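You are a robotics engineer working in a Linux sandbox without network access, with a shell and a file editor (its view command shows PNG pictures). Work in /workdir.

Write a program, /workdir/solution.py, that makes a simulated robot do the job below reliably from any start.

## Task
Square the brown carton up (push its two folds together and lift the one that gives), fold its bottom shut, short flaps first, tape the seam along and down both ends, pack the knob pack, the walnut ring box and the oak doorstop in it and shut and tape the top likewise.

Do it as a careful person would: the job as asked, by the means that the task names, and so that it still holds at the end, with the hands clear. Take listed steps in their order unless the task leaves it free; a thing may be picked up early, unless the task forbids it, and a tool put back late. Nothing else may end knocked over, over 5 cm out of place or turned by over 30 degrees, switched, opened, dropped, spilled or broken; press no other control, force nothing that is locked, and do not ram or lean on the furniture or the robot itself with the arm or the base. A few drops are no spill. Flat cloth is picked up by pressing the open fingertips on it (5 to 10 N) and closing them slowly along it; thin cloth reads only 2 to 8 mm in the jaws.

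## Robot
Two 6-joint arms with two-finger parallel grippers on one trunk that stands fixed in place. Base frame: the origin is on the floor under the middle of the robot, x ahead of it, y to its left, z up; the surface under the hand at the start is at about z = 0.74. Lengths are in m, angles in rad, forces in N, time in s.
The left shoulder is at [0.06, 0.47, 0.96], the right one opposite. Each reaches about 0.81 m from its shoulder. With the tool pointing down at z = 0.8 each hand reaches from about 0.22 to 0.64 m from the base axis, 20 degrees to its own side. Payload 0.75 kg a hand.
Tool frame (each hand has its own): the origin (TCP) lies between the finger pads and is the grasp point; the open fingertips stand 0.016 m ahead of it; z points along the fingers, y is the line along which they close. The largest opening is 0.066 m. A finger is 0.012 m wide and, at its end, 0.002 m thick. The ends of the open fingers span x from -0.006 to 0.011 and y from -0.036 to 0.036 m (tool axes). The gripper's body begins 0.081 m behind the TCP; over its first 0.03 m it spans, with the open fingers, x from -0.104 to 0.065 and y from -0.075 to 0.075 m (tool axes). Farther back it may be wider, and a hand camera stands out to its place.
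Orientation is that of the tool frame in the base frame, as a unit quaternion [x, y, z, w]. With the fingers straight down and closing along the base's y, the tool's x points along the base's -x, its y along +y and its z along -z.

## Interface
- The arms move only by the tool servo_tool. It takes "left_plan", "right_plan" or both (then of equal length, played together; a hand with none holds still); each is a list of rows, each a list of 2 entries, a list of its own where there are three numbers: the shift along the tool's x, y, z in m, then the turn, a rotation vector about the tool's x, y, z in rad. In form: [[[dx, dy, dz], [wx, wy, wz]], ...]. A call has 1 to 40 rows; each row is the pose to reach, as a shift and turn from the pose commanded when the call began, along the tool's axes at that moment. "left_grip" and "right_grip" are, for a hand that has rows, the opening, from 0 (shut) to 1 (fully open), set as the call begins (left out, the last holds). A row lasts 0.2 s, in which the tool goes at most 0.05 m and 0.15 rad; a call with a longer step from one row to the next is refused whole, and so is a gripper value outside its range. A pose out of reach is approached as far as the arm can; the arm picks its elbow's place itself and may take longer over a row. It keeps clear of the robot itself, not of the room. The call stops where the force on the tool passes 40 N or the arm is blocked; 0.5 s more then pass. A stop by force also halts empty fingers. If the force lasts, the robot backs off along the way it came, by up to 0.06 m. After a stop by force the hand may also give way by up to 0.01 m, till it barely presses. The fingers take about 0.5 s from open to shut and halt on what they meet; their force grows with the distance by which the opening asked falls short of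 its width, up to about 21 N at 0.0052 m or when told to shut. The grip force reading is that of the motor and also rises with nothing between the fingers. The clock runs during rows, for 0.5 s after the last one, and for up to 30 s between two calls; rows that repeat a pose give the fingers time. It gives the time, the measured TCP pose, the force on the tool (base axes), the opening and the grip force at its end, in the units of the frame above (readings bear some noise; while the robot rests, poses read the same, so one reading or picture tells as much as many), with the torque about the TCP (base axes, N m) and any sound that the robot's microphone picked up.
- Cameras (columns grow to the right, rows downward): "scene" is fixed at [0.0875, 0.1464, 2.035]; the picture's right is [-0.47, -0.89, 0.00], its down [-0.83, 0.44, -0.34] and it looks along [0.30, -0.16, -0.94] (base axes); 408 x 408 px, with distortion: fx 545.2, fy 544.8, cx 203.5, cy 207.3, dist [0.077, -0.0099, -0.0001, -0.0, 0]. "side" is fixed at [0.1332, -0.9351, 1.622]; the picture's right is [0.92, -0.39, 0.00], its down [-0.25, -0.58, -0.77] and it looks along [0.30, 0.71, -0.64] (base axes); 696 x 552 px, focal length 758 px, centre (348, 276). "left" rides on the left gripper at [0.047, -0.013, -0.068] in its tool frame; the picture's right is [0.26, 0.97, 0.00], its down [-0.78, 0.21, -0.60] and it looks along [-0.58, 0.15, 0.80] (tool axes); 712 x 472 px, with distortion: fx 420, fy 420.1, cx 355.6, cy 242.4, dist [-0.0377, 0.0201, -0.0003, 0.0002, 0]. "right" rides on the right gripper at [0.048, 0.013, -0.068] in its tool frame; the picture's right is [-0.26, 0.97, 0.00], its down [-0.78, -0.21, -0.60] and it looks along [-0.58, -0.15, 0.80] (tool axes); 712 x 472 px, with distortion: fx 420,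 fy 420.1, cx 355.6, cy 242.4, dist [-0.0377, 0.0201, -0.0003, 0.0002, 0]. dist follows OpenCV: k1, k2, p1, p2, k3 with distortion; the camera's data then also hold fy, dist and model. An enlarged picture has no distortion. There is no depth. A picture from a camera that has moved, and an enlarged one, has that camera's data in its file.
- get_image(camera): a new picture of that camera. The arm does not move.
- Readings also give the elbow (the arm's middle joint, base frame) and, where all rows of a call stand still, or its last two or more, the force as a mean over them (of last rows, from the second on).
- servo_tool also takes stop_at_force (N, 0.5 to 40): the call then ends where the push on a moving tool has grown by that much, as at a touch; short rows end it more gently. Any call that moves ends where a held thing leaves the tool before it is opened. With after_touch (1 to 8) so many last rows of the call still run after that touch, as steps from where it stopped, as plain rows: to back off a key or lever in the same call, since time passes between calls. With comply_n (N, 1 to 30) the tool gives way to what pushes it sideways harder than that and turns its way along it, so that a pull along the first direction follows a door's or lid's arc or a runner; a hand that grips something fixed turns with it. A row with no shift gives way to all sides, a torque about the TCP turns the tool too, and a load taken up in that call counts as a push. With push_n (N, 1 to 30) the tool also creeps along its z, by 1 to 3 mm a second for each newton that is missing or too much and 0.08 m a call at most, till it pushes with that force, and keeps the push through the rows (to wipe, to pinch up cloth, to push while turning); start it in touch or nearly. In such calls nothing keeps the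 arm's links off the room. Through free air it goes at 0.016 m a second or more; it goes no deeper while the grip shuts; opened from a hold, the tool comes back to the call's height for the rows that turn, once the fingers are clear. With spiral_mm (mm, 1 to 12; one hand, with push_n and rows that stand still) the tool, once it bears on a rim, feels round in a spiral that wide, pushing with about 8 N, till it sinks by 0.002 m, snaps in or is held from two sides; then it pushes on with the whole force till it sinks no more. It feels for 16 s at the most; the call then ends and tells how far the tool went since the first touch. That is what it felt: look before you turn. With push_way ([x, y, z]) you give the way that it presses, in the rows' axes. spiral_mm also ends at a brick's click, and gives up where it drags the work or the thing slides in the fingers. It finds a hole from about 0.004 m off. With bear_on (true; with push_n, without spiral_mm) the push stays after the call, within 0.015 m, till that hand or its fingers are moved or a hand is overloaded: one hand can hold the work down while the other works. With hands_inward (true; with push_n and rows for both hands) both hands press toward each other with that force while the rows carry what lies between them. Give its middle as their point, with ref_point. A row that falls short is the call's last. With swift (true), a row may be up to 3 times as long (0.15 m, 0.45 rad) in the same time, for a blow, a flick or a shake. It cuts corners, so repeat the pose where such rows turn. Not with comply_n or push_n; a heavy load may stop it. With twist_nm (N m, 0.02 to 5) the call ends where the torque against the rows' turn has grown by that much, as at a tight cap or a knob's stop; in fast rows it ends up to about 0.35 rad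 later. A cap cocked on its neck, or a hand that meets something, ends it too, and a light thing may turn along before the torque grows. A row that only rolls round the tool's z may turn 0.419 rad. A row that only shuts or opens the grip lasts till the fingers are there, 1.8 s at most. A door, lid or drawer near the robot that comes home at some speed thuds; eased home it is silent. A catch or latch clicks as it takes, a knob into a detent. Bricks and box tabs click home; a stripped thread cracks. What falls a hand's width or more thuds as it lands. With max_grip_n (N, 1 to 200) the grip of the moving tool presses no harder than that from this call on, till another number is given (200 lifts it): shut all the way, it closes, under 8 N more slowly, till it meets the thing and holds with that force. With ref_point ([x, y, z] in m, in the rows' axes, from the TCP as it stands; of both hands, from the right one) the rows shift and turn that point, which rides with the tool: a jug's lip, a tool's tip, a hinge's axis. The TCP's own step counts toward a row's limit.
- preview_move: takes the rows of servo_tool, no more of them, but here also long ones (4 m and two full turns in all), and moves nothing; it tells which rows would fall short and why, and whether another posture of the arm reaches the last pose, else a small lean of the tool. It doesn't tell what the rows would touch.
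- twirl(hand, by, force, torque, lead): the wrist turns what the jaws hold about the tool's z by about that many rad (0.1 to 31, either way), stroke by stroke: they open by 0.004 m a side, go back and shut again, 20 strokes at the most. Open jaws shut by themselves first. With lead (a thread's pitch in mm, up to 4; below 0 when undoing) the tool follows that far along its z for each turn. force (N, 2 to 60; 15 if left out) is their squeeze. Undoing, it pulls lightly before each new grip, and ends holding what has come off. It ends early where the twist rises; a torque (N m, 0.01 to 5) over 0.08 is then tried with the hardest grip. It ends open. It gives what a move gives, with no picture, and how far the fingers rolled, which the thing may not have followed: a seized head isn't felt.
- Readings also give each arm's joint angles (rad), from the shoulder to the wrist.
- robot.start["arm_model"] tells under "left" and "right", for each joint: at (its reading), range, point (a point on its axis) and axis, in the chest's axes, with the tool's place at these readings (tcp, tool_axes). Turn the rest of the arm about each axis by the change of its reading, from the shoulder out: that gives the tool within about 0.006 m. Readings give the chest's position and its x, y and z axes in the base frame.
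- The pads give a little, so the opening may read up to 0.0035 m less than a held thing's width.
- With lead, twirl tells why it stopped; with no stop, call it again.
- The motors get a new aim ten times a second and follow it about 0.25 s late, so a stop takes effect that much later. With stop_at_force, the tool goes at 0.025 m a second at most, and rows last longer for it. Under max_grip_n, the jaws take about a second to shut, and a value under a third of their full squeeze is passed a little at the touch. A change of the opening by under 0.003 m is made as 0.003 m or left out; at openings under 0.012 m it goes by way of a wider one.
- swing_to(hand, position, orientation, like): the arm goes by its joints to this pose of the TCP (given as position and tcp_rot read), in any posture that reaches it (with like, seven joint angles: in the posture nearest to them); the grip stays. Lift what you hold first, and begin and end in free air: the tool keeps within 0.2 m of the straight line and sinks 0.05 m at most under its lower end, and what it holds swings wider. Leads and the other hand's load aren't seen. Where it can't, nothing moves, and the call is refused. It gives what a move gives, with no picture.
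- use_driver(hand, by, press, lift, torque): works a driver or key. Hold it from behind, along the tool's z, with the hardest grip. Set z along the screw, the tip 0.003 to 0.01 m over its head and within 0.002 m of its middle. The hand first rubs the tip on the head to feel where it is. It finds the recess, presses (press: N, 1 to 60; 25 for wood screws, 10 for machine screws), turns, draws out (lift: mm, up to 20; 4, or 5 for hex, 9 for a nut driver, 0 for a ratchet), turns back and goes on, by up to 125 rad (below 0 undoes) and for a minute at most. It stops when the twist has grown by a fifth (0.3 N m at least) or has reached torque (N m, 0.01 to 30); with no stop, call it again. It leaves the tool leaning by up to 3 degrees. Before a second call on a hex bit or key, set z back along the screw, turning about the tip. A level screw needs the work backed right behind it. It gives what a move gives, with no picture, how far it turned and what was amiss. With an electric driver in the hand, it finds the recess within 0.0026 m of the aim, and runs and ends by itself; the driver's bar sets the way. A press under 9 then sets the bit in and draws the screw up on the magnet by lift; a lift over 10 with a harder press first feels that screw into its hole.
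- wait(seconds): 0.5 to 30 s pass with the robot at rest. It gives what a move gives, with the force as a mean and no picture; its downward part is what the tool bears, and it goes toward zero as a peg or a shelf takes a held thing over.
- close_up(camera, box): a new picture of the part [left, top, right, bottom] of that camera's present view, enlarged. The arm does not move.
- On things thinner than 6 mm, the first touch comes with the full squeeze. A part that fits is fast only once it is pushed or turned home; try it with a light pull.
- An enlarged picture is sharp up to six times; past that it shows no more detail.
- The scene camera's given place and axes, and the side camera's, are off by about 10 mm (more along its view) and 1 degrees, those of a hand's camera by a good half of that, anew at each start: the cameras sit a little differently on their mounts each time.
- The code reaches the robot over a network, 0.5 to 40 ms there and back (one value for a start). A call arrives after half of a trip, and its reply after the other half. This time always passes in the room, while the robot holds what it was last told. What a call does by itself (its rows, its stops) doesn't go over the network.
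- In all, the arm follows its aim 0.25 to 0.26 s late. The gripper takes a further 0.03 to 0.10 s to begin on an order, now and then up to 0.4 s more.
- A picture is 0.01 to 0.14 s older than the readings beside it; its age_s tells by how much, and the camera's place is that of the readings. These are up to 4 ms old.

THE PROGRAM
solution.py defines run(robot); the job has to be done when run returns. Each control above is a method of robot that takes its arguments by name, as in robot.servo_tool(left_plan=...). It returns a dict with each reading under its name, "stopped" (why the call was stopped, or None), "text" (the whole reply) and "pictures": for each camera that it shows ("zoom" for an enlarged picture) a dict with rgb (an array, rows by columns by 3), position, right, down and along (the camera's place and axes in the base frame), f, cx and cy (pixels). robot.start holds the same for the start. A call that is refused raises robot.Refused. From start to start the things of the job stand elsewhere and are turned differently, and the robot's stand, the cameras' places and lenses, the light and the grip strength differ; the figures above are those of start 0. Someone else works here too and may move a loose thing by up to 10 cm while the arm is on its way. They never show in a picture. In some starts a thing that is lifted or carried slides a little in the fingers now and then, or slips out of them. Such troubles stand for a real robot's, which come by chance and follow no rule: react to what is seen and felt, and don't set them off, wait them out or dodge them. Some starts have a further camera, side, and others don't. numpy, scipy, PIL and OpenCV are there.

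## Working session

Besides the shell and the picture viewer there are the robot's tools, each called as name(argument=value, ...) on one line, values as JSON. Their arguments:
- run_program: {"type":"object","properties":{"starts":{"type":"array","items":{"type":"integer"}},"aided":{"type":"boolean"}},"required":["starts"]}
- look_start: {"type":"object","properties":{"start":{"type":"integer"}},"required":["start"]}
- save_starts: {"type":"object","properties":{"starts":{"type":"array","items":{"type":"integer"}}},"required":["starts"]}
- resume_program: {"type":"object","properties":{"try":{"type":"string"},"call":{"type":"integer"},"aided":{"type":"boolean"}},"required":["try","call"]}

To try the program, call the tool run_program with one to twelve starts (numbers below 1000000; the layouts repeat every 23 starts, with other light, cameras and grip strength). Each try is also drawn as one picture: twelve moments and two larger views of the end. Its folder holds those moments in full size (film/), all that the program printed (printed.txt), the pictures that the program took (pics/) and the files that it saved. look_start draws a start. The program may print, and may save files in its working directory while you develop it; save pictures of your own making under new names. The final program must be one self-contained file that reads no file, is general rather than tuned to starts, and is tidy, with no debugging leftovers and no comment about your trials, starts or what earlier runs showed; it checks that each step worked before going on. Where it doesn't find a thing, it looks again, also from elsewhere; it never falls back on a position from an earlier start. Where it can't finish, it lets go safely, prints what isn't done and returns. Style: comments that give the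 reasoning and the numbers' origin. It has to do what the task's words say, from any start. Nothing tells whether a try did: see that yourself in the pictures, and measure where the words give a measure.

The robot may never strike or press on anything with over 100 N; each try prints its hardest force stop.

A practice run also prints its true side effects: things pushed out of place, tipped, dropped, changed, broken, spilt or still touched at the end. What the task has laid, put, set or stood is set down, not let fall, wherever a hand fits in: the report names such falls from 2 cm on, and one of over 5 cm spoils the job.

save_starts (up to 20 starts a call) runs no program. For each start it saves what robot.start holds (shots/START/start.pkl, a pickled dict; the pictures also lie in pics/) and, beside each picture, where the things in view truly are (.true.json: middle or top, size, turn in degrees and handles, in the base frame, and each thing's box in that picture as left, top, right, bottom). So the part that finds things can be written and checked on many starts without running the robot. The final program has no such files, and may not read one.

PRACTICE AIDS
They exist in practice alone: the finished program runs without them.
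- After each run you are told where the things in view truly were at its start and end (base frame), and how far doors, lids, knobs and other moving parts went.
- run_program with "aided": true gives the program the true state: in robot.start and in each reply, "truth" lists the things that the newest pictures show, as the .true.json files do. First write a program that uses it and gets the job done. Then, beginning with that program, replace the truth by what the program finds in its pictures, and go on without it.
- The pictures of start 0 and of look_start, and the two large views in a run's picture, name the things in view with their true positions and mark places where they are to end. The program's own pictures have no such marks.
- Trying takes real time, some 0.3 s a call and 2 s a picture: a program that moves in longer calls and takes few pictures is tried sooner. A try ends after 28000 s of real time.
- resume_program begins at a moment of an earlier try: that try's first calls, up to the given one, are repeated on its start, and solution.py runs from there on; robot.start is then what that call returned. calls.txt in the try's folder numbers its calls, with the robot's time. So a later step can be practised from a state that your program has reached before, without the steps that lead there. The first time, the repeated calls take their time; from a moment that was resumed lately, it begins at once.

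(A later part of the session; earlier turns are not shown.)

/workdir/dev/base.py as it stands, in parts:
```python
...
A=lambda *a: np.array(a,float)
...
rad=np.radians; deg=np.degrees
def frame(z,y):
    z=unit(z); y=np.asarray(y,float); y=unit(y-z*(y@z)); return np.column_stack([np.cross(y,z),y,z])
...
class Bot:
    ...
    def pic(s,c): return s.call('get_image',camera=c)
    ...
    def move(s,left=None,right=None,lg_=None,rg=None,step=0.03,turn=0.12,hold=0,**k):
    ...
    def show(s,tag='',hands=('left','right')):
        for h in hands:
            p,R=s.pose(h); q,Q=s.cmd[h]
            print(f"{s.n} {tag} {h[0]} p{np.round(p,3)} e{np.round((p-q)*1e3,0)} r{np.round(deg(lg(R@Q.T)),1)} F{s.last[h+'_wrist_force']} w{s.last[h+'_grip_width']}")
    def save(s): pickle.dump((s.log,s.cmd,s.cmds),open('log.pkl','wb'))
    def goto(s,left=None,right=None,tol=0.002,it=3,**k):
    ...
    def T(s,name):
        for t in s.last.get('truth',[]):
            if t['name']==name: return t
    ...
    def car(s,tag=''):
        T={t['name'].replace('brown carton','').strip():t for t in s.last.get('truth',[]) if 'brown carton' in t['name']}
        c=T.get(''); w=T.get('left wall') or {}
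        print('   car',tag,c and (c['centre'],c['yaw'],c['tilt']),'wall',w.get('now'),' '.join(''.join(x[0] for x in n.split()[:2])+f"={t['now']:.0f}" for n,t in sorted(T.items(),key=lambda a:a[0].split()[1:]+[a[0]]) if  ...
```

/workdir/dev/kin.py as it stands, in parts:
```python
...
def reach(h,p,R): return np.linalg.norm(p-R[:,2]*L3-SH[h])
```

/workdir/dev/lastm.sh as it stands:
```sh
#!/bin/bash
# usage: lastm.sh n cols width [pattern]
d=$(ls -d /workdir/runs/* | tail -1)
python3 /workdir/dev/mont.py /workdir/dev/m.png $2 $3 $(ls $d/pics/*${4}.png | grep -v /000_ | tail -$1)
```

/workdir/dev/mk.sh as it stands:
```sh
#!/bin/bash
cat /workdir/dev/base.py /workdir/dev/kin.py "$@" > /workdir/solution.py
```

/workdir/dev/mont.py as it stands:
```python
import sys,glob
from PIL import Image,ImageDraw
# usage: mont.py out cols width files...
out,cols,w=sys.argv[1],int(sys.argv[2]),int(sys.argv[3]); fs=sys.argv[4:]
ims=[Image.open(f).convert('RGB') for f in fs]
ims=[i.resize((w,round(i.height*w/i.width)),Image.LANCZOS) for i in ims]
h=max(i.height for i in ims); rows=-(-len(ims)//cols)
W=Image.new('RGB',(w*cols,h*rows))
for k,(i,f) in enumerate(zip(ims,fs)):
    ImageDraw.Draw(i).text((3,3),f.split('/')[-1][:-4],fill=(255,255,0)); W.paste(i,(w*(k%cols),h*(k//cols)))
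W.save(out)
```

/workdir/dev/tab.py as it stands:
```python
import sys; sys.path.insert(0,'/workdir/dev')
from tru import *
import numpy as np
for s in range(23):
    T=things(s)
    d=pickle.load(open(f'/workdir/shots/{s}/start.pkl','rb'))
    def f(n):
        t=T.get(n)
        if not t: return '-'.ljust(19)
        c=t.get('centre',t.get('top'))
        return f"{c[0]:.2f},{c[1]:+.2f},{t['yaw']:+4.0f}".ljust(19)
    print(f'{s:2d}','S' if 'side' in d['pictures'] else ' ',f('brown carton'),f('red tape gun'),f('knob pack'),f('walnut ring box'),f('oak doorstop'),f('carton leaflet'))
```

resume_program(try="017_start13", call=13, aided=true)

```text
start 13: the program ran to its end; ended at 22 s after 9 calls; force stops 1, the hardest at 40 N; side effects: parcel left is still touched; picture: runs/018_start13/film.png
truly, at the start (base frame, m): brown carton middle [0.39, -0.09, 0.742], turned -90.0 degrees; knob pack middle [0.55, 0.005, 0.756], turned 97.0 degrees; brown carton inside top [0.348, -0.09, 0.808], turned -90.0 degrees; walnut ring box middle [0.393, 0.183, 0.759], turned 20.0 degrees; oak doorstop middle [0.466, 0.117, 0.757], turned 88.0 degrees; brown carton front bottom flap middle [0.309, -0.09, 0.742], turned to 0.0 degrees (shut 90.0, open 0.0); brown carton left bottom flap middle [0.313, -0.06, 0.748], turned to 0.0 degrees (shut 90.0, open 0.0); brown carton back bottom flap middle [0.309, -0.22, 0.75], turned to 0.0 degrees (shut 90.0, open 0.0); brown carton left wall middle [0.39, -0.06, 0.748], turned to 2.0 degrees (shut 90.0, open 0.0); brown carton back wall middle [0.39, -0.22, 0.75], turned to 178.0 degrees (shut 90.0, open 0.0); brown carton left top flap middle [0.467, -0.06, 0.748], turned to 0.0 degrees (shut 90.0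, open 0.0); brown carton front top flap middle [0.471, -0.09, 0.742], turned to 0.0 degrees (shut 90.0, open 0.0); brown carton back top flap middle [0.471, -0.22, 0.75], turned to 0.0 degrees (shut 90.0, open 0.0); red tape gun middle [0.434, -0.461, 0.769], turned 10.0 degrees; carton leaflet middle [0.719, -0.155, 0.873], turned -90.0 degrees
truly, at the end (base frame, m): brown carton middle [0.41, -0.091, 0.742], turned -94.0 degrees; knob pack middle [0.553, 0.005, 0.756], turned 99.0 degrees; brown carton inside top [0.368, -0.088, 0.808], turned -94.0 degrees; walnut ring box middle [0.393, 0.183, 0.759], turned 20.0 degrees; oak doorstop middle [0.466, 0.117, 0.757], turned 88.0 degrees; brown carton right wall middle [0.399, -0.251, 0.744], turned to 2.0 degrees (shut 90.0, open 0.0); brown carton left wall middle [0.411, -0.061, 0.748], turned to 2.0 degrees (shut 90.0, open 0.0); brown carton back wall middle [0.401, -0.221, 0.75], turned to 178.0 degrees (shut 90.0, open 0.0); brown carton right bottom flap middle [0.322, -0.246, 0.744], turned to -0.0 degrees (shut 90.0, open 0.0); brown carton left bottom flap middle [0.334, -0.056, 0.748], turned to 0.0 degrees (shut 90.0, open 0.0); brown carton right top flap middle [0.476, -0.256, 0.744], turned to -0.0 degrees (shut 90.0, open 0.0); brown carton left top flap middle [0.489, -0.066, 0.748], turned to 0.0 degrees (shut 90.0, open 0.0); brown carton back bottom flap middle [0.32, -0.216, 0.75], turned to 0.0 degrees (shut 90.0, open 0.0); brown carton back top flap middle [0.482, -0.226, 0.75], turned to 0.0 degrees (shut 90.0, open 0.0); brown carton front bottom flap middle [0.328, -0.086, 0.742], turned to 0.1 degrees (shut 90.0, open 0.0); brown carton front top flap middle [0.491, -0.096, 0.742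], turned to 0.0 degrees (shut 90.0, open 0.0)
truly, parts that move: brown carton front bottom flap turns from 90 (shut) to 0 (open) degrees: 0 at the start, 0 to 0.1 on the way, 0.1 at the end; brown carton left bottom flap turns from 90 (shut) to 0 (open) degrees: 0 at the start, 0 to 0 on the way, 0 at the end; brown carton back bottom flap turns from 90 (shut) to 0 (open) degrees: 0 at the start, 0 to 0 on the way, 0 at the end; brown carton left wall turns from 90 (shut) to 0 (open) degrees: 2 at the start, 2 to 2.1 on the way, 2 at the end; brown carton back wall turns from 90 (shut) to 0 (open) degrees: 178 at the start, 178 to 178 on the way, 178 at the end; brown carton left top flap turns from 90 (shut) to 0 (open) degrees: 0 at the start, 0 to 0 on the way, 0 at the end; brown carton front top flap turns from 90 (shut) to 0 (open) degrees: 0 at the start, 0 to 0 on the way, 0 at the end; brown carton back top flap turns from 90 (shut) to 0 (open) degrees: 0 at the start, 0 to 0 on the way, 0 at the end
15 sq l p[0.406 0.018 0.758] e[19. 22.  2.] r[ 0.3 -0.1  1.7] F[-7.7, 25.0, 13.7] w0.0407
15 sq r p[ 0.392 -0.317  0.774] e[  7. -36.  -3.] r[-1.4  1.1 -2.7] F[-3.3, -22.7, 1.8] w0.0399
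   car  ([0.402, -0.088, 0.747], -92.0, 3) wall 2.0 bb=0 fb=0 lb=0 rb=-0 bt=0 ft=0 lt=0 rt=-0
16 sq l p[0.408 0.018 0.758] e[24. 25.  2.] r[ 0.5 -0.1  2.4] F[-9.1, 26.9, 13.7] w0.0407
16 sq r p[ 0.392 -0.317  0.774] e[  9. -38.  -3.] r[-1.4  1.1 -2.9] F[-3.7, -23.6, 2.2] w0.0399
   car  ([0.404, -0.089, 0.747], -92.0, 3) wall 2.0 bb=0 fb=0 lb=0 rb=-0 bt=0 ft=0 lt=0 rt=-0
17 sq l p[0.41  0.018 0.758] e[29. 29.  1.] r[ 0.5 -0.3  2.6] F[-8.4, 28.3, 16.3] w0.0407
17 sq r p[ 0.392 -0.317  0.774] e[ 10. -40.  -3.] r[-1.7  1.1 -3.1] F[-3.6, -24.5, 2.8] w0.0399
   car  ([0.405, -0.089, 0.747], -93.0, 3) wall 2.0 bb=0 fb=0 lb=0 rb=-0 bt=0 ft=0 lt=0 rt=-0
18 sq l p[0.412 0.018 0.759] e[34. 33.  2.] r[ 0.6 -0.4  3. ] F[-8.8, 30.2, 16.8] w0.0407
18 sq r p[ 0.392 -0.318  0.774] e[ 11. -42.  -3.] r[-1.8  1.  -3.4] F[-2.0, -26.4, 1.4] w0.0399
   car  ([0.406, -0.089, 0.747], -93.0, 3) wall 2.1 bb=0 fb=0 lb=0 rb=-0 bt=0 ft=0 lt=0 rt=-0
19 sq l p[0.414 0.017 0.759] e[38. 37.  2.] r[ 0.7 -0.4  3.6] F[-9.7, 32.8, 18.2] w0.0407
19 sq r p[ 0.392 -0.318  0.774] e[ 12. -45.  -3.] r[-1.8  1.  -3.8] F[-2.6, -28.4, 2.7] w0.0399
   car  ([0.408, -0.09, 0.747], -93.0, 3) wall 2.1 bb=0 fb=0 lb=0 rb=-0 bt=0 ft=0 lt=0 rt=-0
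  STOP stopped in row 2 (left hand): the force on the tool passed its limit at 40 N (the readings are from after the stop); the commanded pose is now the measured one
20 sq l p[0.415 0.017 0.759] e[0. 0. 0.] r[0. 0. 0.] F[0.6, 0.6, 1.3] w0.0403
20 sq r p[ 0.392 -0.319  0.774] e[0. 0. 0.] r[0. 0. 0.] F[0.0, 0.7, -0.9] w0.0399
   car  ([0.41, -0.091, 0.742], -94.0, 0) wall 2.0 bb=0 fb=0 lb=0 rb=-0 bt=0 ft=0 lt=0 rt=-0
```

```bash
cd /workdir; dev/lastm.sh 3 3 520
```

```text
(no output)
```

View /workdir/dev/m.png

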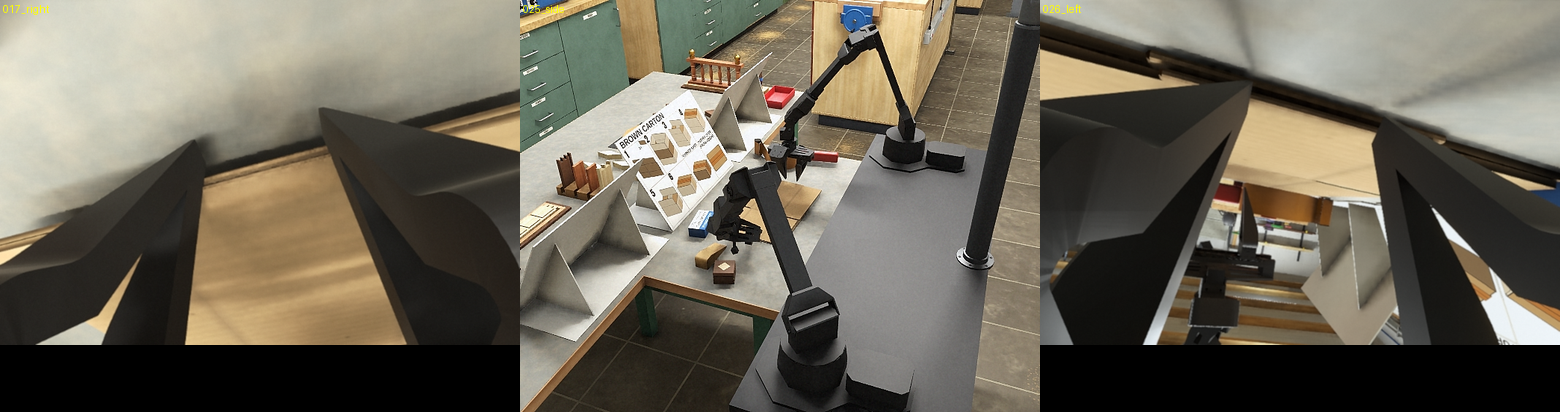

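```bash
cd /workdir
cat > dev/e10.py <<'E'
START=13
def run(robot):
    b=Bot(robot)
    c=A(0.39,-0.09,0.74); t=rad(18); u=rad(36)
    RL=frame([0,-np.sin(t),-np.cos(t)],[1,0,0]); RR=frame([0,np.sin(u),-np.cos(u)],[-1,0,0])
    tip=lambda p,R:(p-R[:,2]*0.016,R)
    l=c+A(0,0.095,0); r=c+A(0,-0.225,0)
    print(reach('left',*tip(l,RL)))
    b.move(left=tip(l+A(0,0.02,0.12),RL),right=tip(r+A(0,-0.02,0.12),RR),lg_=0,rg=0)
    b.goto(left=tip(l+A(0,0.02,0.015),RL),right=tip(r+A(0,-0.02,0.015),RR),it=1); b.show('pre')
    L,R=b.cmd['left'][0]+A(0,0,-0.016),b.cmd['right'][0]+A(0,0,-0.014)
    b.move(left=(L,None),right=(R,None),step=0.004,hold=1); b.show('down')
    b.pic('side')
    L,R=L+A(0,-0.018,0),R+A(0,0.028,0)
    b.move(left=(L,None),right=(R,None),step=0.005,hold=1); b.show('clamp'); b.car()
    b.pic('left'); b.pic('right'); b.pic('side')
    for i in range(6):
        R=R+A(0,0.005,0.004 if i<4 else 0); L=L+A(-0.002,-0.003,0)
        b.move(left=(L,None),right=(R,None),step=0.005,hold=1); b.show('sq'); b.car()
        if b.T('brown carton left wall')['now']>8: break
    b.save()
E
dev/mk.sh dev/e10.py
```

```text
(no output)
```

run_program(starts=[13], aided=true)

```text
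start 13: the program ran to its end; ended at 16 s after 15 calls; force stops 0; side effects: parcel is still touched; parcel right is still touched; parcel back is still touched; parcel left is still touched; picture: runs/019_start13/film.png
truly, at the start (base frame, m): brown carton middle [0.39, -0.09, 0.742], turned -90.0 degrees; knob pack middle [0.55, 0.005, 0.756], turned 97.0 degrees; brown carton inside top [0.348, -0.09, 0.808], turned -90.0 degrees; walnut ring box middle [0.393, 0.183, 0.759], turned 20.0 degrees; oak doorstop middle [0.466, 0.117, 0.757], turned 88.0 degrees; brown carton front bottom flap middle [0.309, -0.09, 0.742], turned to 0.0 degrees (shut 90.0, open 0.0); brown carton left bottom flap middle [0.313, -0.06, 0.748], turned to 0.0 degrees (shut 90.0, open 0.0); brown carton back bottom flap middle [0.309, -0.22, 0.75], turned to 0.0 degrees (shut 90.0, open 0.0); brown carton left wall middle [0.39, -0.06, 0.748], turned to 2.0 degrees (shut 90.0, open 0.0); brown carton back wall middle [0.39, -0.22, 0.75], turned to 178.0 degrees (shut 90.0, open 0.0); brown carton left top flap middle [0.467, -0.06, 0.748], turned to 0.0 degrees (shut 90.0, open 0.0); brown carton front top flap middle [0.471, -0.09, 0.742], turned to 0.0 degrees (shut 90.0, open 0.0); brown carton back top flap middle [0.471, -0.22, 0.75], turned to 0.0 degrees (shut 90.0, open 0.0); red tape gun middle [0.434, -0.461, 0.769], turned 10.0 degrees; carton leaflet middle [0.719, -0.155, 0.873], turned -90.0 degrees
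truly, at the end (base frame, m): brown carton middle [0.391, -0.081, 0.742], turned -91.0 degrees; knob pack middle [0.55, 0.005, 0.756], turned 97.0 degrees; brown carton inside top [0.349, -0.08, 0.808], turned -91.0 degrees; walnut ring box middle [0.393, 0.183, 0.759], turned 20.0 degrees; oak doorstop middle [0.466, 0.117, 0.757], turned 88.0 degrees; brown carton left wall middle [0.392, -0.051, 0.748], turned to 2.0 degrees (shut 90.0, open 0.0); brown carton right wall middle [0.388, -0.241, 0.744], turned to 2.0 degrees (shut 90.0, open 0.0); brown carton left top flap middle [0.469, -0.053, 0.748], turned to 0.0 degrees (shut 90.0, open 0.0); brown carton right top flap middle [0.465, -0.243, 0.744], turned to -0.0 degrees (shut 90.0, open 0.0); brown carton back wall middle [0.388, -0.211, 0.75], turned to 178.0 degrees (shut 90.0, open 0.0); brown carton left bottom flap middle [0.315, -0.049, 0.748], turned to 0.0 degrees (shut 90.0, open 0.0); brown carton right bottom flap middle [0.31, -0.239, 0.744], turned to -0.0 degrees (shut 90.0, open 0.0); brown carton front top flap middle [0.473, -0.083, 0.742], turned to 0.0 degrees (shut 90.0, open 0.0); brown carton back top flap middle [0.47, -0.213, 0.75], turned to 0.0 degrees (shut 90.0, open 0.0); brown carton front bottom flap middle [0.31, -0.079, 0.742], turned to 0.0 degrees (shut 90.0, open 0.0); brown carton back bottom flap middle [0.307, -0.209, 0.75], turned to 0.0 degrees (shut 90.0, open 0.0)
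truly, parts that move: brown carton front bottom flap turns from 90 (shut) to 0 (open) degrees: 0 at the start, 0 to 0 on the way, 0 at the end; brown carton left bottom flap turns from 90 (shut) to 0 (open) degrees: 0 at the start, 0 to 0 on the way, 0 at the end; brown carton back bottom flap turns from 90 (shut) to 0 (open) degrees: 0 at the start, 0 to 0 on the way, 0 at the end; brown carton left wall turns from 90 (shut) to 0 (open) degrees: 2 at the start, 2 to 2 on the way, 2 at the end; brown carton back wall turns from 90 (shut) to 0 (open) degrees: 178 at the start, 178 to 178 on the way, 178 at the end; brown carton left top flap turns from 90 (shut) to 0 (open) degrees: 0 at the start, 0 to 0 on the way, 0 at the end; brown carton front top flap turns from 90 (shut) to 0 (open) degrees: 0 at the start, 0 to 0 on the way, 0 at the end; brown carton back top flap turns from 90 (shut) to 0 (open) degrees: 0 at the start, 0 to 0 on the way, 0 at the end
0.5174934782805004
3 pre l p[0.39  0.03  0.771] e[ 1. -5.  6.] r[-0.6 -0.4 -0.3] F[1.3, -1.8, 2.0] w0.0
3 pre r p[ 0.39  -0.343  0.768] e[2. 7. 4.] r[ 1.1 -0.3  0.2] F[-1.0, 0.3, 2.5] w0.0
4 down l p[0.39  0.03  0.758] e[ 0. -4. 10.] r[-0.5 -0.3 -0.4] F[-4.0, 4.1, 9.1] w0.0
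4 down r p[ 0.388 -0.343  0.758] e[0. 6. 8.] r[ 1.5 -0.2  0.4] F[-6.8, -3.8, 15.9] w0.0
6 clamp l p[0.396 0.022 0.758] e[ 6.  5. 10.] r[-0.1  0.1  0.6] F[-7.6, 11.6, 13.1] w0.0
6 clamp r p[ 0.394 -0.338  0.758] e[  6. -16.   8.] r[ 1.  -0.3 -2.3] F[-10.0, -17.2, 23.3] w0.0
   car  ([0.39, -0.09, 0.742], -90.0, 0) wall 2.0 bb=0 fb=0 lb=0 bt=0 ft=0 lt=0
10 sq l p[0.397 0.02  0.758] e[ 9.  7. 10.] r[-0.1 -0.   0.8] F[-7.7, 13.3, 12.6] w0.0
10 sq r p[ 0.394 -0.323  0.758] e[ 5. -7.  4.] r[ 0.7 -0.4 -1.4] F[-3.3, -2.6, 3.4] w0.0
   car  ([0.39, -0.087, 0.742], -90.0, 0) wall 2.0 bb=0 fb=0 lb=0 rb=-0 bt=0 ft=0 lt=0 rt=-0
11 sq l p[0.398 0.02  0.758] e[12.  9. 10.] r[-0.1 -0.2  1. ] F[-6.6, 13.1, 11.3] w0.0
11 sq r p[ 0.39  -0.315  0.758] e[ 2. -4.  0.] r[ 0.7  0.2 -1.1] F[-1.7, -5.9, 4.1] w0.0
   car  ([0.39, -0.08, 0.742], -90.0, 0) wall 2.0 bb=0 fb=0 lb=0 rb=-0 bt=0 ft=0 lt=0 rt=-0
12 sq l p[0.399 0.019 0.758] e[15. 11. 10.] r[-0.  -0.2  1.3] F[-6.7, 14.1, 12.7] w0.0
12 sq r p[ 0.39  -0.316  0.758] e[  2. -10.  -4.] r[ 0.5  0.7 -1.7] F[-0.3, -7.7, -0.5] w0.0
   car  ([0.391, -0.081, 0.742], -91.0, 0) wall 2.0 bb=0 fb=0 lb=0 rb=-0 bt=0 ft=0 lt=0 rt=-0
13 sq l p[0.399 0.018 0.758] e[17. 14. 10.] r[ 0.  -0.1  1.7] F[-8.1, 17.2, 13.8] w0.0
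13 sq r p[ 0.391 -0.316  0.76 ] e[  3. -14.  -7.] r[-0.   0.8 -2.1] F[0.0, -10.0, -3.6] w0.0
   car  ([0.391, -0.081, 0.742], -91.0, 0) wall 2.0 bb=0 fb=0 lb=0 rb=-0 bt=0 ft=0 lt=0 rt=-0
14 sq l p[0.399 0.018 0.758] e[19. 16. 10.] r[ 0.4 -0.1  1.8] F[-8.4, 19.3, 14.4] w0.0
14 sq r p[ 0.392 -0.316  0.76 ] e[  4. -19.  -7.] r[-0.2  0.8 -2.6] F[-0.8, -13.5, -2.8] w0.0
   car  ([0.391, -0.081, 0.742], -91.0, 0) wall 2.0 bb=0 fb=0 lb=0 rb=-0 bt=0 ft=0 lt=0 rt=-0
15 sq l p[0.4   0.018 0.758] e[22. 19. 10.] r[ 0.6 -0.1  2.1] F[-8.8, 20.8, 16.5] w0.0
15 sq r p[ 0.394 -0.316  0.759] e[  5. -24.  -7.] r[-0.5  0.6 -3.1] F[-1.8, -15.4, -1.5] w0.0
   car  ([0.391, -0.081, 0.742], -91.0, 0) wall 2.0 bb=0 fb=0 lb=0 rb=-0 bt=0 ft=0 lt=0 rt=-0
```

```bash
cd /workdir; ls; ls dev runs
```

```text
dev
pics
runs
shots
solution.py
start0
dev:
base.py
cam.py
e1.py
e10.py
e11.py
e2.py
e3.py
e4.py
e5.py
e6.py
e7.py
e8.py
e9.py
kin.py
lastm.sh
m.png
m1.png
mk.sh
mont.py
t1.py
t2.py
tab.py
tru.py

runs:
003_start0
004_start0
005_start0
006_start0
007_start0
008_start0
009_start0
010_start0
011_start0
012_start13
013_start13
014_start13
015_start13
016_start13
017_start13
018_start13
019_start13
```

```bash
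cd /workdir; cat dev/base.py dev/kin.py dev/e10.py dev/mk.sh dev/lastm.sh
```

```text
import numpy as np, cv2, pickle, json
from scipy.spatial.transform import Rotation as Rot
np.set_printoptions(precision=4, suppress=True, linewidth=200)
START=0
A=lambda *a: np.array(a,float)
def unit(v): v=np.asarray(v,float); return v/np.linalg.norm(v)
def rv(v): return Rot.from_rotvec(v).as_matrix()
def lg(R): return Rot.from_matrix(R).as_rotvec()
def Rz(a): return rv([0,0,a])
rad=np.radians; deg=np.degrees
def frame(z,y):
    z=unit(z); y=np.asarray(y,float); y=unit(y-z*(y@z)); return np.column_stack([np.cross(y,z),y,z])
DOWN=frame([0,0,-1],[0,1,0])
class Bot:
    def __init__(s,robot,res=None):
        s.r=robot; s.cams=pickle.load(open(f"/workdir/shots/{START}/start.pkl","rb"))["pictures"]; s.last=robot.start; s.n=0; s.log=[]
        s.cmd={h:s.pose(h) for h in('left','right')}
        s.cmds={}
        if res:
            d=pickle.load(open(f'/workdir/runs/{res[0]}/log.pkl','rb')); s.n=res[1]
            if len(d)>2: s.cmds={k:v for k,v in d[2].items() if k<=s.n}; s.cmd=dict(s.cmds[max(s.cmds)])
            else: s.cmd=d[1]; s.cmds[s.n]=dict(s.cmd)
    def pose(s,h): return np.array(s.last[h+'_position'],float),Rot.from_quat(s.last[h+'_tcp_rot']).as_matrix()
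    def call(s,name,**k):
        r=getattr(s.r,name)(**k); s.n+=1
        if 'left_position' in r: s.last=r
        s.log.append((name,k,{a:b for a,b in r.items() if a!='pictures'},{c:{a:b for a,b in p.items() if a!='rgb'} for c,p in r.get('pictures',{}).items()}))
        return r
    def pic(s,c): return s.call('get_image',camera=c)
    def zoom(s,c,box): return s.call('close_up',camera=c,box=[int(b) for b in box])
    def move(s,left=None,right=None,lg_=None,rg=None,step=0.03,turn=0.12,hold=0,**k):
        W={h:(w if isinstance(w,list) else [w]) for h,w in(('left',left),('right',right)) if w is not None}
        n=max(len(w) for w in W.values()); P={h:[] for h in W}; cur=dict(s.cmd)
        for i in range(n):
            T={h:w[min(i,len(w)-1)] for h,w in W.items()}
            T={h:(np.asarray(t[0],float),cur[h][1] if t[1] is None else t[1]) for h,t in T.items()}
            m=max(1,*[int(np.ceil(max(np.linalg.norm(T[h][0]-cur[h][0])/step,np.linalg.norm(lg(cur[h][1].T@T[h][1]))/turn)-1e-6)) for h in W])
            for h in W:
                (p,R),(q,Q)=cur[h],T[h]; w=lg(R.T@Q)
                P[h]+=[(p+(q-p)*j/m,R@rv(w*j/m)) for j in range(1,m+1)]; cur[h]=T[h]
        for h in W: P[h]+=[P[h][-1]]*hold
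        N=len(next(iter(P.values())))
        for a in range(0,N,40):
            kw=dict(k)
            for h in W:
                p,R=s.cmd[h]
                kw[h+'_plan']=[[list(map(float,R.T@(q-p))),list(map(float,lg(R.T@Q)))] for q,Q in P[h][a:a+40]]
            if lg_ is not None: kw['left_grip']=lg_
            if rg is not None: kw['right_grip']=rg
            r=s.call('servo_tool',**kw)
            for h in W: s.cmd[h]=P[h][min(a+40,N)-1]
            if r['stopped']:
                print('  STOP',r['stopped'])
                for h in s.cmd: s.cmd[h]=s.pose(h)
                s.cmds[s.n]=dict(s.cmd); break
            s.cmds[s.n]=dict(s.cmd)
        return r
    def show(s,tag='',hands=('left','right')):
        for h in hands:
            p,R=s.pose(h); q,Q=s.cmd[h]
            print(f"{s.n} {tag} {h[0]} p{np.round(p,3)} e{np.round((p-q)*1e3,0)} r{np.round(deg(lg(R@Q.T)),1)} F{s.last[h+'_wrist_force']} w{s.last[h+'_grip_width']}")
    def save(s): pickle.dump((s.log,s.cmd,s.cmds),open('log.pkl','wb'))
    def goto(s,left=None,right=None,tol=0.002,it=3,**k):
        T={h:t for h,t in(('left',left),('right',right)) if t is not None}
        r=s.move(left=left,right=right,hold=1,**k)
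        for i in range(it):
            W={}
            for h,(q,Q) in T.items():
                p,R=s.pose(h); e=q-p; w=lg(Q@R.T)
                if np.linalg.norm(e)>tol or np.linalg.norm(w)>0.015: W[h]=(s.cmd[h][0]+e,rv(w)@s.cmd[h][1])
            if not W or r['stopped']: break
            r=s.move(**W,hold=1)
        return r
    def T(s,name):
        for t in s.last.get('truth',[]):
            if t['name']==name: return t
    def gun(s,tag=''):
        t=s.T('red tape gun')
        if t: print('   gun',tag,t['centre'],t['handles'][0],'yaw',t['yaw'],'tilt',t['tilt'],t['foot_top_z'],'tq',s.last['right_torque'],'w',s.last['right_grip_width'])
    def zoomat(s,cam,P,size):
        c=s.cams[cam]; Q=np.asarray(P)-c['position']; d=Q@c['along']
        u=c['cx']+c['f']*(Q@c['right'])/d; v=c['cy']+c['f']*(Q@c['down'])/d; H,W=c['rgb'].shape[:2]; r=c['f']*size/d/2
        rx=r*W/H
        u=np.clip(u,rx,W-rx); v=np.clip(v,r,H-r)
        return s.zoom(cam,[u-rx,v-r,u+rx,v+r])
    def car(s,tag=''):
        T={t['name'].replace('brown carton','').strip():t for t in s.last.get('truth',[]) if 'brown carton' in t['name']}
        c=T.get(''); w=T.get('left wall') or {}
        print('   car',tag,c and (c['centre'],c['yaw'],c['tilt']),'wall',w.get('now'),' '.join(''.join(x[0] for x in n.split()[:2])+f"={t['now']:.0f}" for n,t in sorted(T.items(),key=lambda a:a[0].split()[1:]+[a[0]]) if 'flap' in n))
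SH={'left':A(0.06,0.47,0.96),'right':A(0.06,-0.47,0.96)}
SG={'left':-1,'right':1}
L1,L2,L3,BEND=0.3059,0.300,0.1997,0.1974
LIM=np.array([[-3.05,3.05],[-1.815,1.2217],[0.035,3.106],[-3.05,3.05],[-1.83,2.199],[-3.05,3.05]])
def Ry(a): return rv([0,a,0])
def Rx(a): return rv([a,0,0])
TOOL0=np.array([[0,0,1],[0,1,0],[-1,0,0.]])
def fk(h,q,full=False):
    g=SG[h]; R=Rz(g*q[0]); e=SH[h]+R@Ry(q[1]+BEND)@A(0,0,L1)
    R=R@Ry(q[1]+q[2]-np.pi/2); w=e+R@A(L2,0,0)
    R=R@Rx(g*q[3])@Ry(q[4])@Rx(g*q[5])@TOOL0
    return (w+R[:,2]*L3,R,e,w) if full else (w+R[:,2]*L3,R)
def wrap(a): return (a+np.pi)%(2*np.pi)-np.pi
def ik(h,p,R,like=None):
    g=SG[h]; w=p-R[:,2]*L3-SH[h]; d=np.linalg.norm(w)
    if d>L1+L2-1e-4: return None
    az=np.arctan2(w[1],w[0]); el=np.arctan2(w[2],np.hypot(w[0],w[1]))
    a1=np.arccos((L1**2+d*d-L2**2)/(2*L1*d)); a2=np.arccos((L2**2+d*d-L1**2)/(2*L2*d))
    q1=np.pi/2-el-a1-BEND; pit=a2-el; q2=pit+np.pi/2-q1
    M=(Rz(az)@Ry(pit)).T@R@TOOL0.T
    b=np.arccos(np.clip(M[0,0],-1,1)); a=np.arctan2(M[1,0],-M[2,0]); c=np.arctan2(M[0,1],M[0,2])
    S=[A(g*az,q1,q2,g*a,b,g*c),A(g*az,q1,q2,g*wrap(a+np.pi),-b,g*wrap(c+np.pi))]
    like=np.zeros(6) if like is None else like
    for s in S:
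        s[3]=like[3]+wrap(s[3]-like[3]); s[5]=like[5]+wrap(s[5]-like[5])
    return min(S,key=lambda s:abs(s[3]-like[3]))
def joints(r,h): return np.delete(np.array(r[h+'_joint angles'],float),2)
def reach(h,p,R): return np.linalg.norm(p-R[:,2]*L3-SH[h])
START=13
def run(robot):
    b=Bot(robot)
    c=A(0.39,-0.09,0.74); t=rad(18); u=rad(36)
    RL=frame([0,-np.sin(t),-np.cos(t)],[1,0,0]); RR=frame([0,np.sin(u),-np.cos(u)],[-1,0,0])
    tip=lambda p,R:(p-R[:,2]*0.016,R)
    l=c+A(0,0.095,0); r=c+A(0,-0.225,0)
    print(reach('left',*tip(l,RL)))
    b.move(left=tip(l+A(0,0.02,0.12),RL),right=tip(r+A(0,-0.02,0.12),RR),lg_=0,rg=0)
    b.goto(left=tip(l+A(0,0.02,0.015),RL),right=tip(r+A(0,-0.02,0.015),RR),it=1); b.show('pre')
    L,R=b.cmd['left'][0]+A(0,0,-0.016),b.cmd['right'][0]+A(0,0,-0.014)
    b.move(left=(L,None),right=(R,None),step=0.004,hold=1); b.show('down')
    b.pic('side')
    L,R=L+A(0,-0.018,0),R+A(0,0.028,0)
    b.move(left=(L,None),right=(R,None),step=0.005,hold=1); b.show('clamp'); b.car()
    b.pic('left'); b.pic('right'); b.pic('side')
    for i in range(6):
        R=R+A(0,0.005,0.004 if i<4 else 0); L=L+A(-0.002,-0.003,0)
        b.move(left=(L,None),right=(R,None),step=0.005,hold=1); b.show('sq'); b.car()
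        if b.T('brown carton left wall')['now']>8: break
    b.save()
#!/bin/bash
cat /workdir/dev/base.py /workdir/dev/kin.py "$@" > /workdir/solution.py
#!/bin/bash
# usage: lastm.sh n cols width [pattern]
d=$(ls -d /workdir/runs/* | tail -1)
python3 /workdir/dev/mont.py /workdir/dev/m.png $2 $3 $(ls $d/pics/*${4}.png | grep -v /000_ | tail -$1)
```

View /workdir/start0/pics/000_side.png

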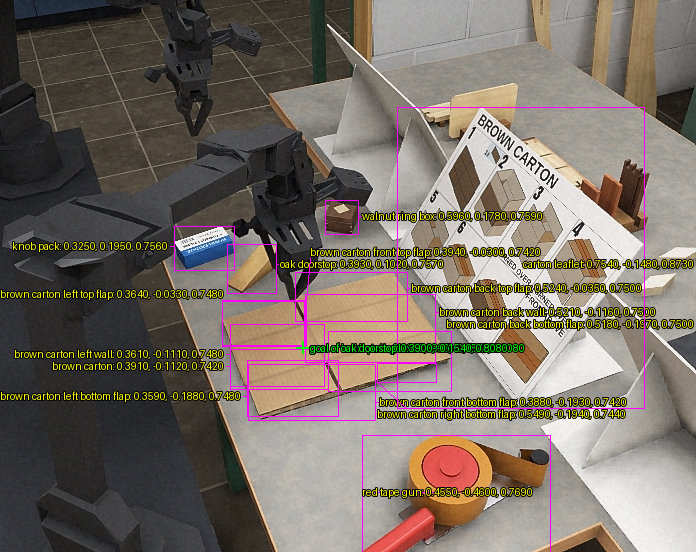

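```bash
cd /workdir; python3 dev/tab.py; cat dev/tru.py; ls shots/13 shots/13/pics; python3 -c "
import json
for t in json.load(open('shots/13/pics/000_scene.true.json')): print(t)
" | cut -c1-500
```

```text
 0 S 0.39,-0.11,  -2     0.46,-0.46, +14     0.33,+0.20,-173     0.60,+0.18,-127     0.39,+0.10, +30     0.75,-0.15, -90    
 1 S 0.46,-0.09,-110     -                   0.57,+0.14, +24     0.36,+0.08, +71     0.40,+0.20,-154     -                  
 2 S 0.35,-0.09, -94     -                   0.53,+0.06,  +8     0.40,+0.08, -30     0.36,+0.20,+122     -                  
 3 S 0.50,-0.12,-101     0.47,-0.42,  +6     0.50,+0.04, -12     0.31,+0.14, -36     0.47,+0.19,+162     -                  
 4 S 0.47,-0.10,-105     0.46,-0.46, +14     0.43,+0.09,+160     0.31,-0.01, -89     0.51,+0.17,  +7     0.75,-0.16, -92    
 5 S 0.41,-0.12,-118     0.42,-0.41, +10     0.56,+0.19,-176     0.39,+0.21, -65     0.45,+0.09, +39     0.73,-0.16, -93    
 6 S 0.32,-0.14,-101     0.41,-0.54, +15     0.52,-0.07, -52     0.36,+0.03,+142     0.49,+0.10,-169     0.71,-0.25, -90    
 7 S 0.39,-0.14, -90     -                   0.46,+0.03,+169     0.33,+0.15,  -8     0.48,+0.12,-165     -                  
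 8 S 0.35,-0.22, -78     0.43,-0.50, +10     0.55,-0.03, -77     0.55,+0.09,-135     0.37,+0.05,+115     0.70,-0.26, -89    
 9 S -                   0.47,-0.54, +11     0.42,-0.04, +14     0.40,+0.05, -91     0.50,+0.09,+129     -                  
10 S 0.46,-0.19, -74     0.46,-0.49,  +5     0.52,+0.02,+136     0.33,-0.01,  +9     0.46,+0.12,+167     0.74,-0.21, -90    
11 S 0.41,-0.07, -68     -                   0.60,+0.12, -99     0.35,+0.15,+140     0.47,+0.14,  -4     -                  
12 S 0.41,-0.15, -78     -                   0.49,+0.05,+176     0.55,+0.13, -49     0.34,+0.13,+179     -                  
13 S 0.39,-0.09, -90     0.43,-0.46, +10     0.55,+0.01, +97     0.39,+0.18, +20     0.47,+0.12, +88     0.72,-0.15, -90    
14 S 0.42,-0.13, -81     0.50,-0.44, +15     0.61,+0.05, -90     0.37,+0.04, -61     0.47,+0.19,+178     0.82,-0.15, -90    
15 S 0.47,-0.12,-103     0.47,-0.44, +18     0.57,+0.12, +60     0.32,+0.05,  +0     0.48,+0.12, -94     -                  
16 S 0.39,-0.19, -90     -                   0.43,-0.01, -11     0.33,-0.05, +31     0.31,+0.07, +31     -                  
17 S 0.41,-0.17, -92     0.47,-0.48,  +1     0.59,-0.14,+108     0.31,+0.08,+121     0.50,+0.01,-101     0.75,-0.25, -89    
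18 S 0.34,-0.10, -21     0.42,-0.37,  +3     0.43,+0.05,+142     0.32,+0.13, +68     0.47,+0.22, -31     0.71,-0.09, -87    
19 S 0.47,-0.13,-105     -                   0.50,+0.05,-122     0.59,+0.17,+112     0.45,+0.17,  -4     -                  
20 S 0.44,-0.14, -90     -                   0.61,-0.05,+121     0.32,+0.12, +63     0.55,+0.15,+141     -                  
21 S 0.36,-0.20,-110     -                   0.38,-0.03, +15     0.32,+0.09, -55     0.51,+0.03,-110     -                  
22 S 0.39,-0.12, -98     -                   0.55,+0.02,  +0     0.58,+0.19,-159     0.37,+0.10, -85     -                  
import json,glob,pickle
def things(s):
    T={}
    for f in glob.glob(f'/workdir/shots/{s}/pics/*.true.json'):
        for t in json.load(open(f))['things']: T[t['name']]=t
    return T
if __name__=='__main__':
    for s in range(23):
        T=things(s)
        d=pickle.load(open(f'/workdir/shots/{s}/start.pkl','rb'))
        print(s,list(d['pictures']), d['chest position'], d['arm_model']['left']['point'][1], d['pictures']['scene']['position'], d['pictures']['scene']['rgb'].shape)
        for n,t in T.items():
            if 'flap' in n or 'wall' in n: continue
            print('    ',n,t.get('centre',t.get('top')),t.get('size'),t.get('yaw'),t.get('handles',''))
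shots/13:
pics
start.pkl

shots/13/pics:
000_left.json
000_left.png
000_left.true.json
000_right.json
000_right.png
000_right.true.json
000_scene.json
000_scene.png
000_scene.true.json
000_side.json
000_side.png
000_side.true.json
time_s
things
```

```bash
cd /workdir; cat runs/019_start13/calls.txt | cut -c1-150 | tail -12; cat > dev/e12.py <<'EOF'
START=13
def run(robot):
    b=Bot(robot,('019_start13',15))
    b.pic('side')
    L,R=b.cmd['left'][0],b.cmd['right'][0]
    b.show('0')
    for i in range(8):
        R=R+A(0,0.004,0.010); L=L+A(-0.001,-0.001,0.001)
        b.move(left=(L,None),right=(R,None),step=0.005,hold=1); b.show('sq'); b.car()
        if b.T('brown carton left wall')['now']>12: break
    b.pic('side')
    b.save()
EOF
dev/mk.sh dev/e12.py
```

```text
4 7.4 s servo_tool
5 7.4 s get_image
6 9.4 s servo_tool
7 9.4 s get_image
8 9.5 s get_image
9 9.5 s get_image
10 10.7 s servo_tool
11 11.8 s servo_tool
12 13.0 s servo_tool
13 14.1 s servo_tool
14 15.1 s servo_tool
15 16.0 s servo_tool
```

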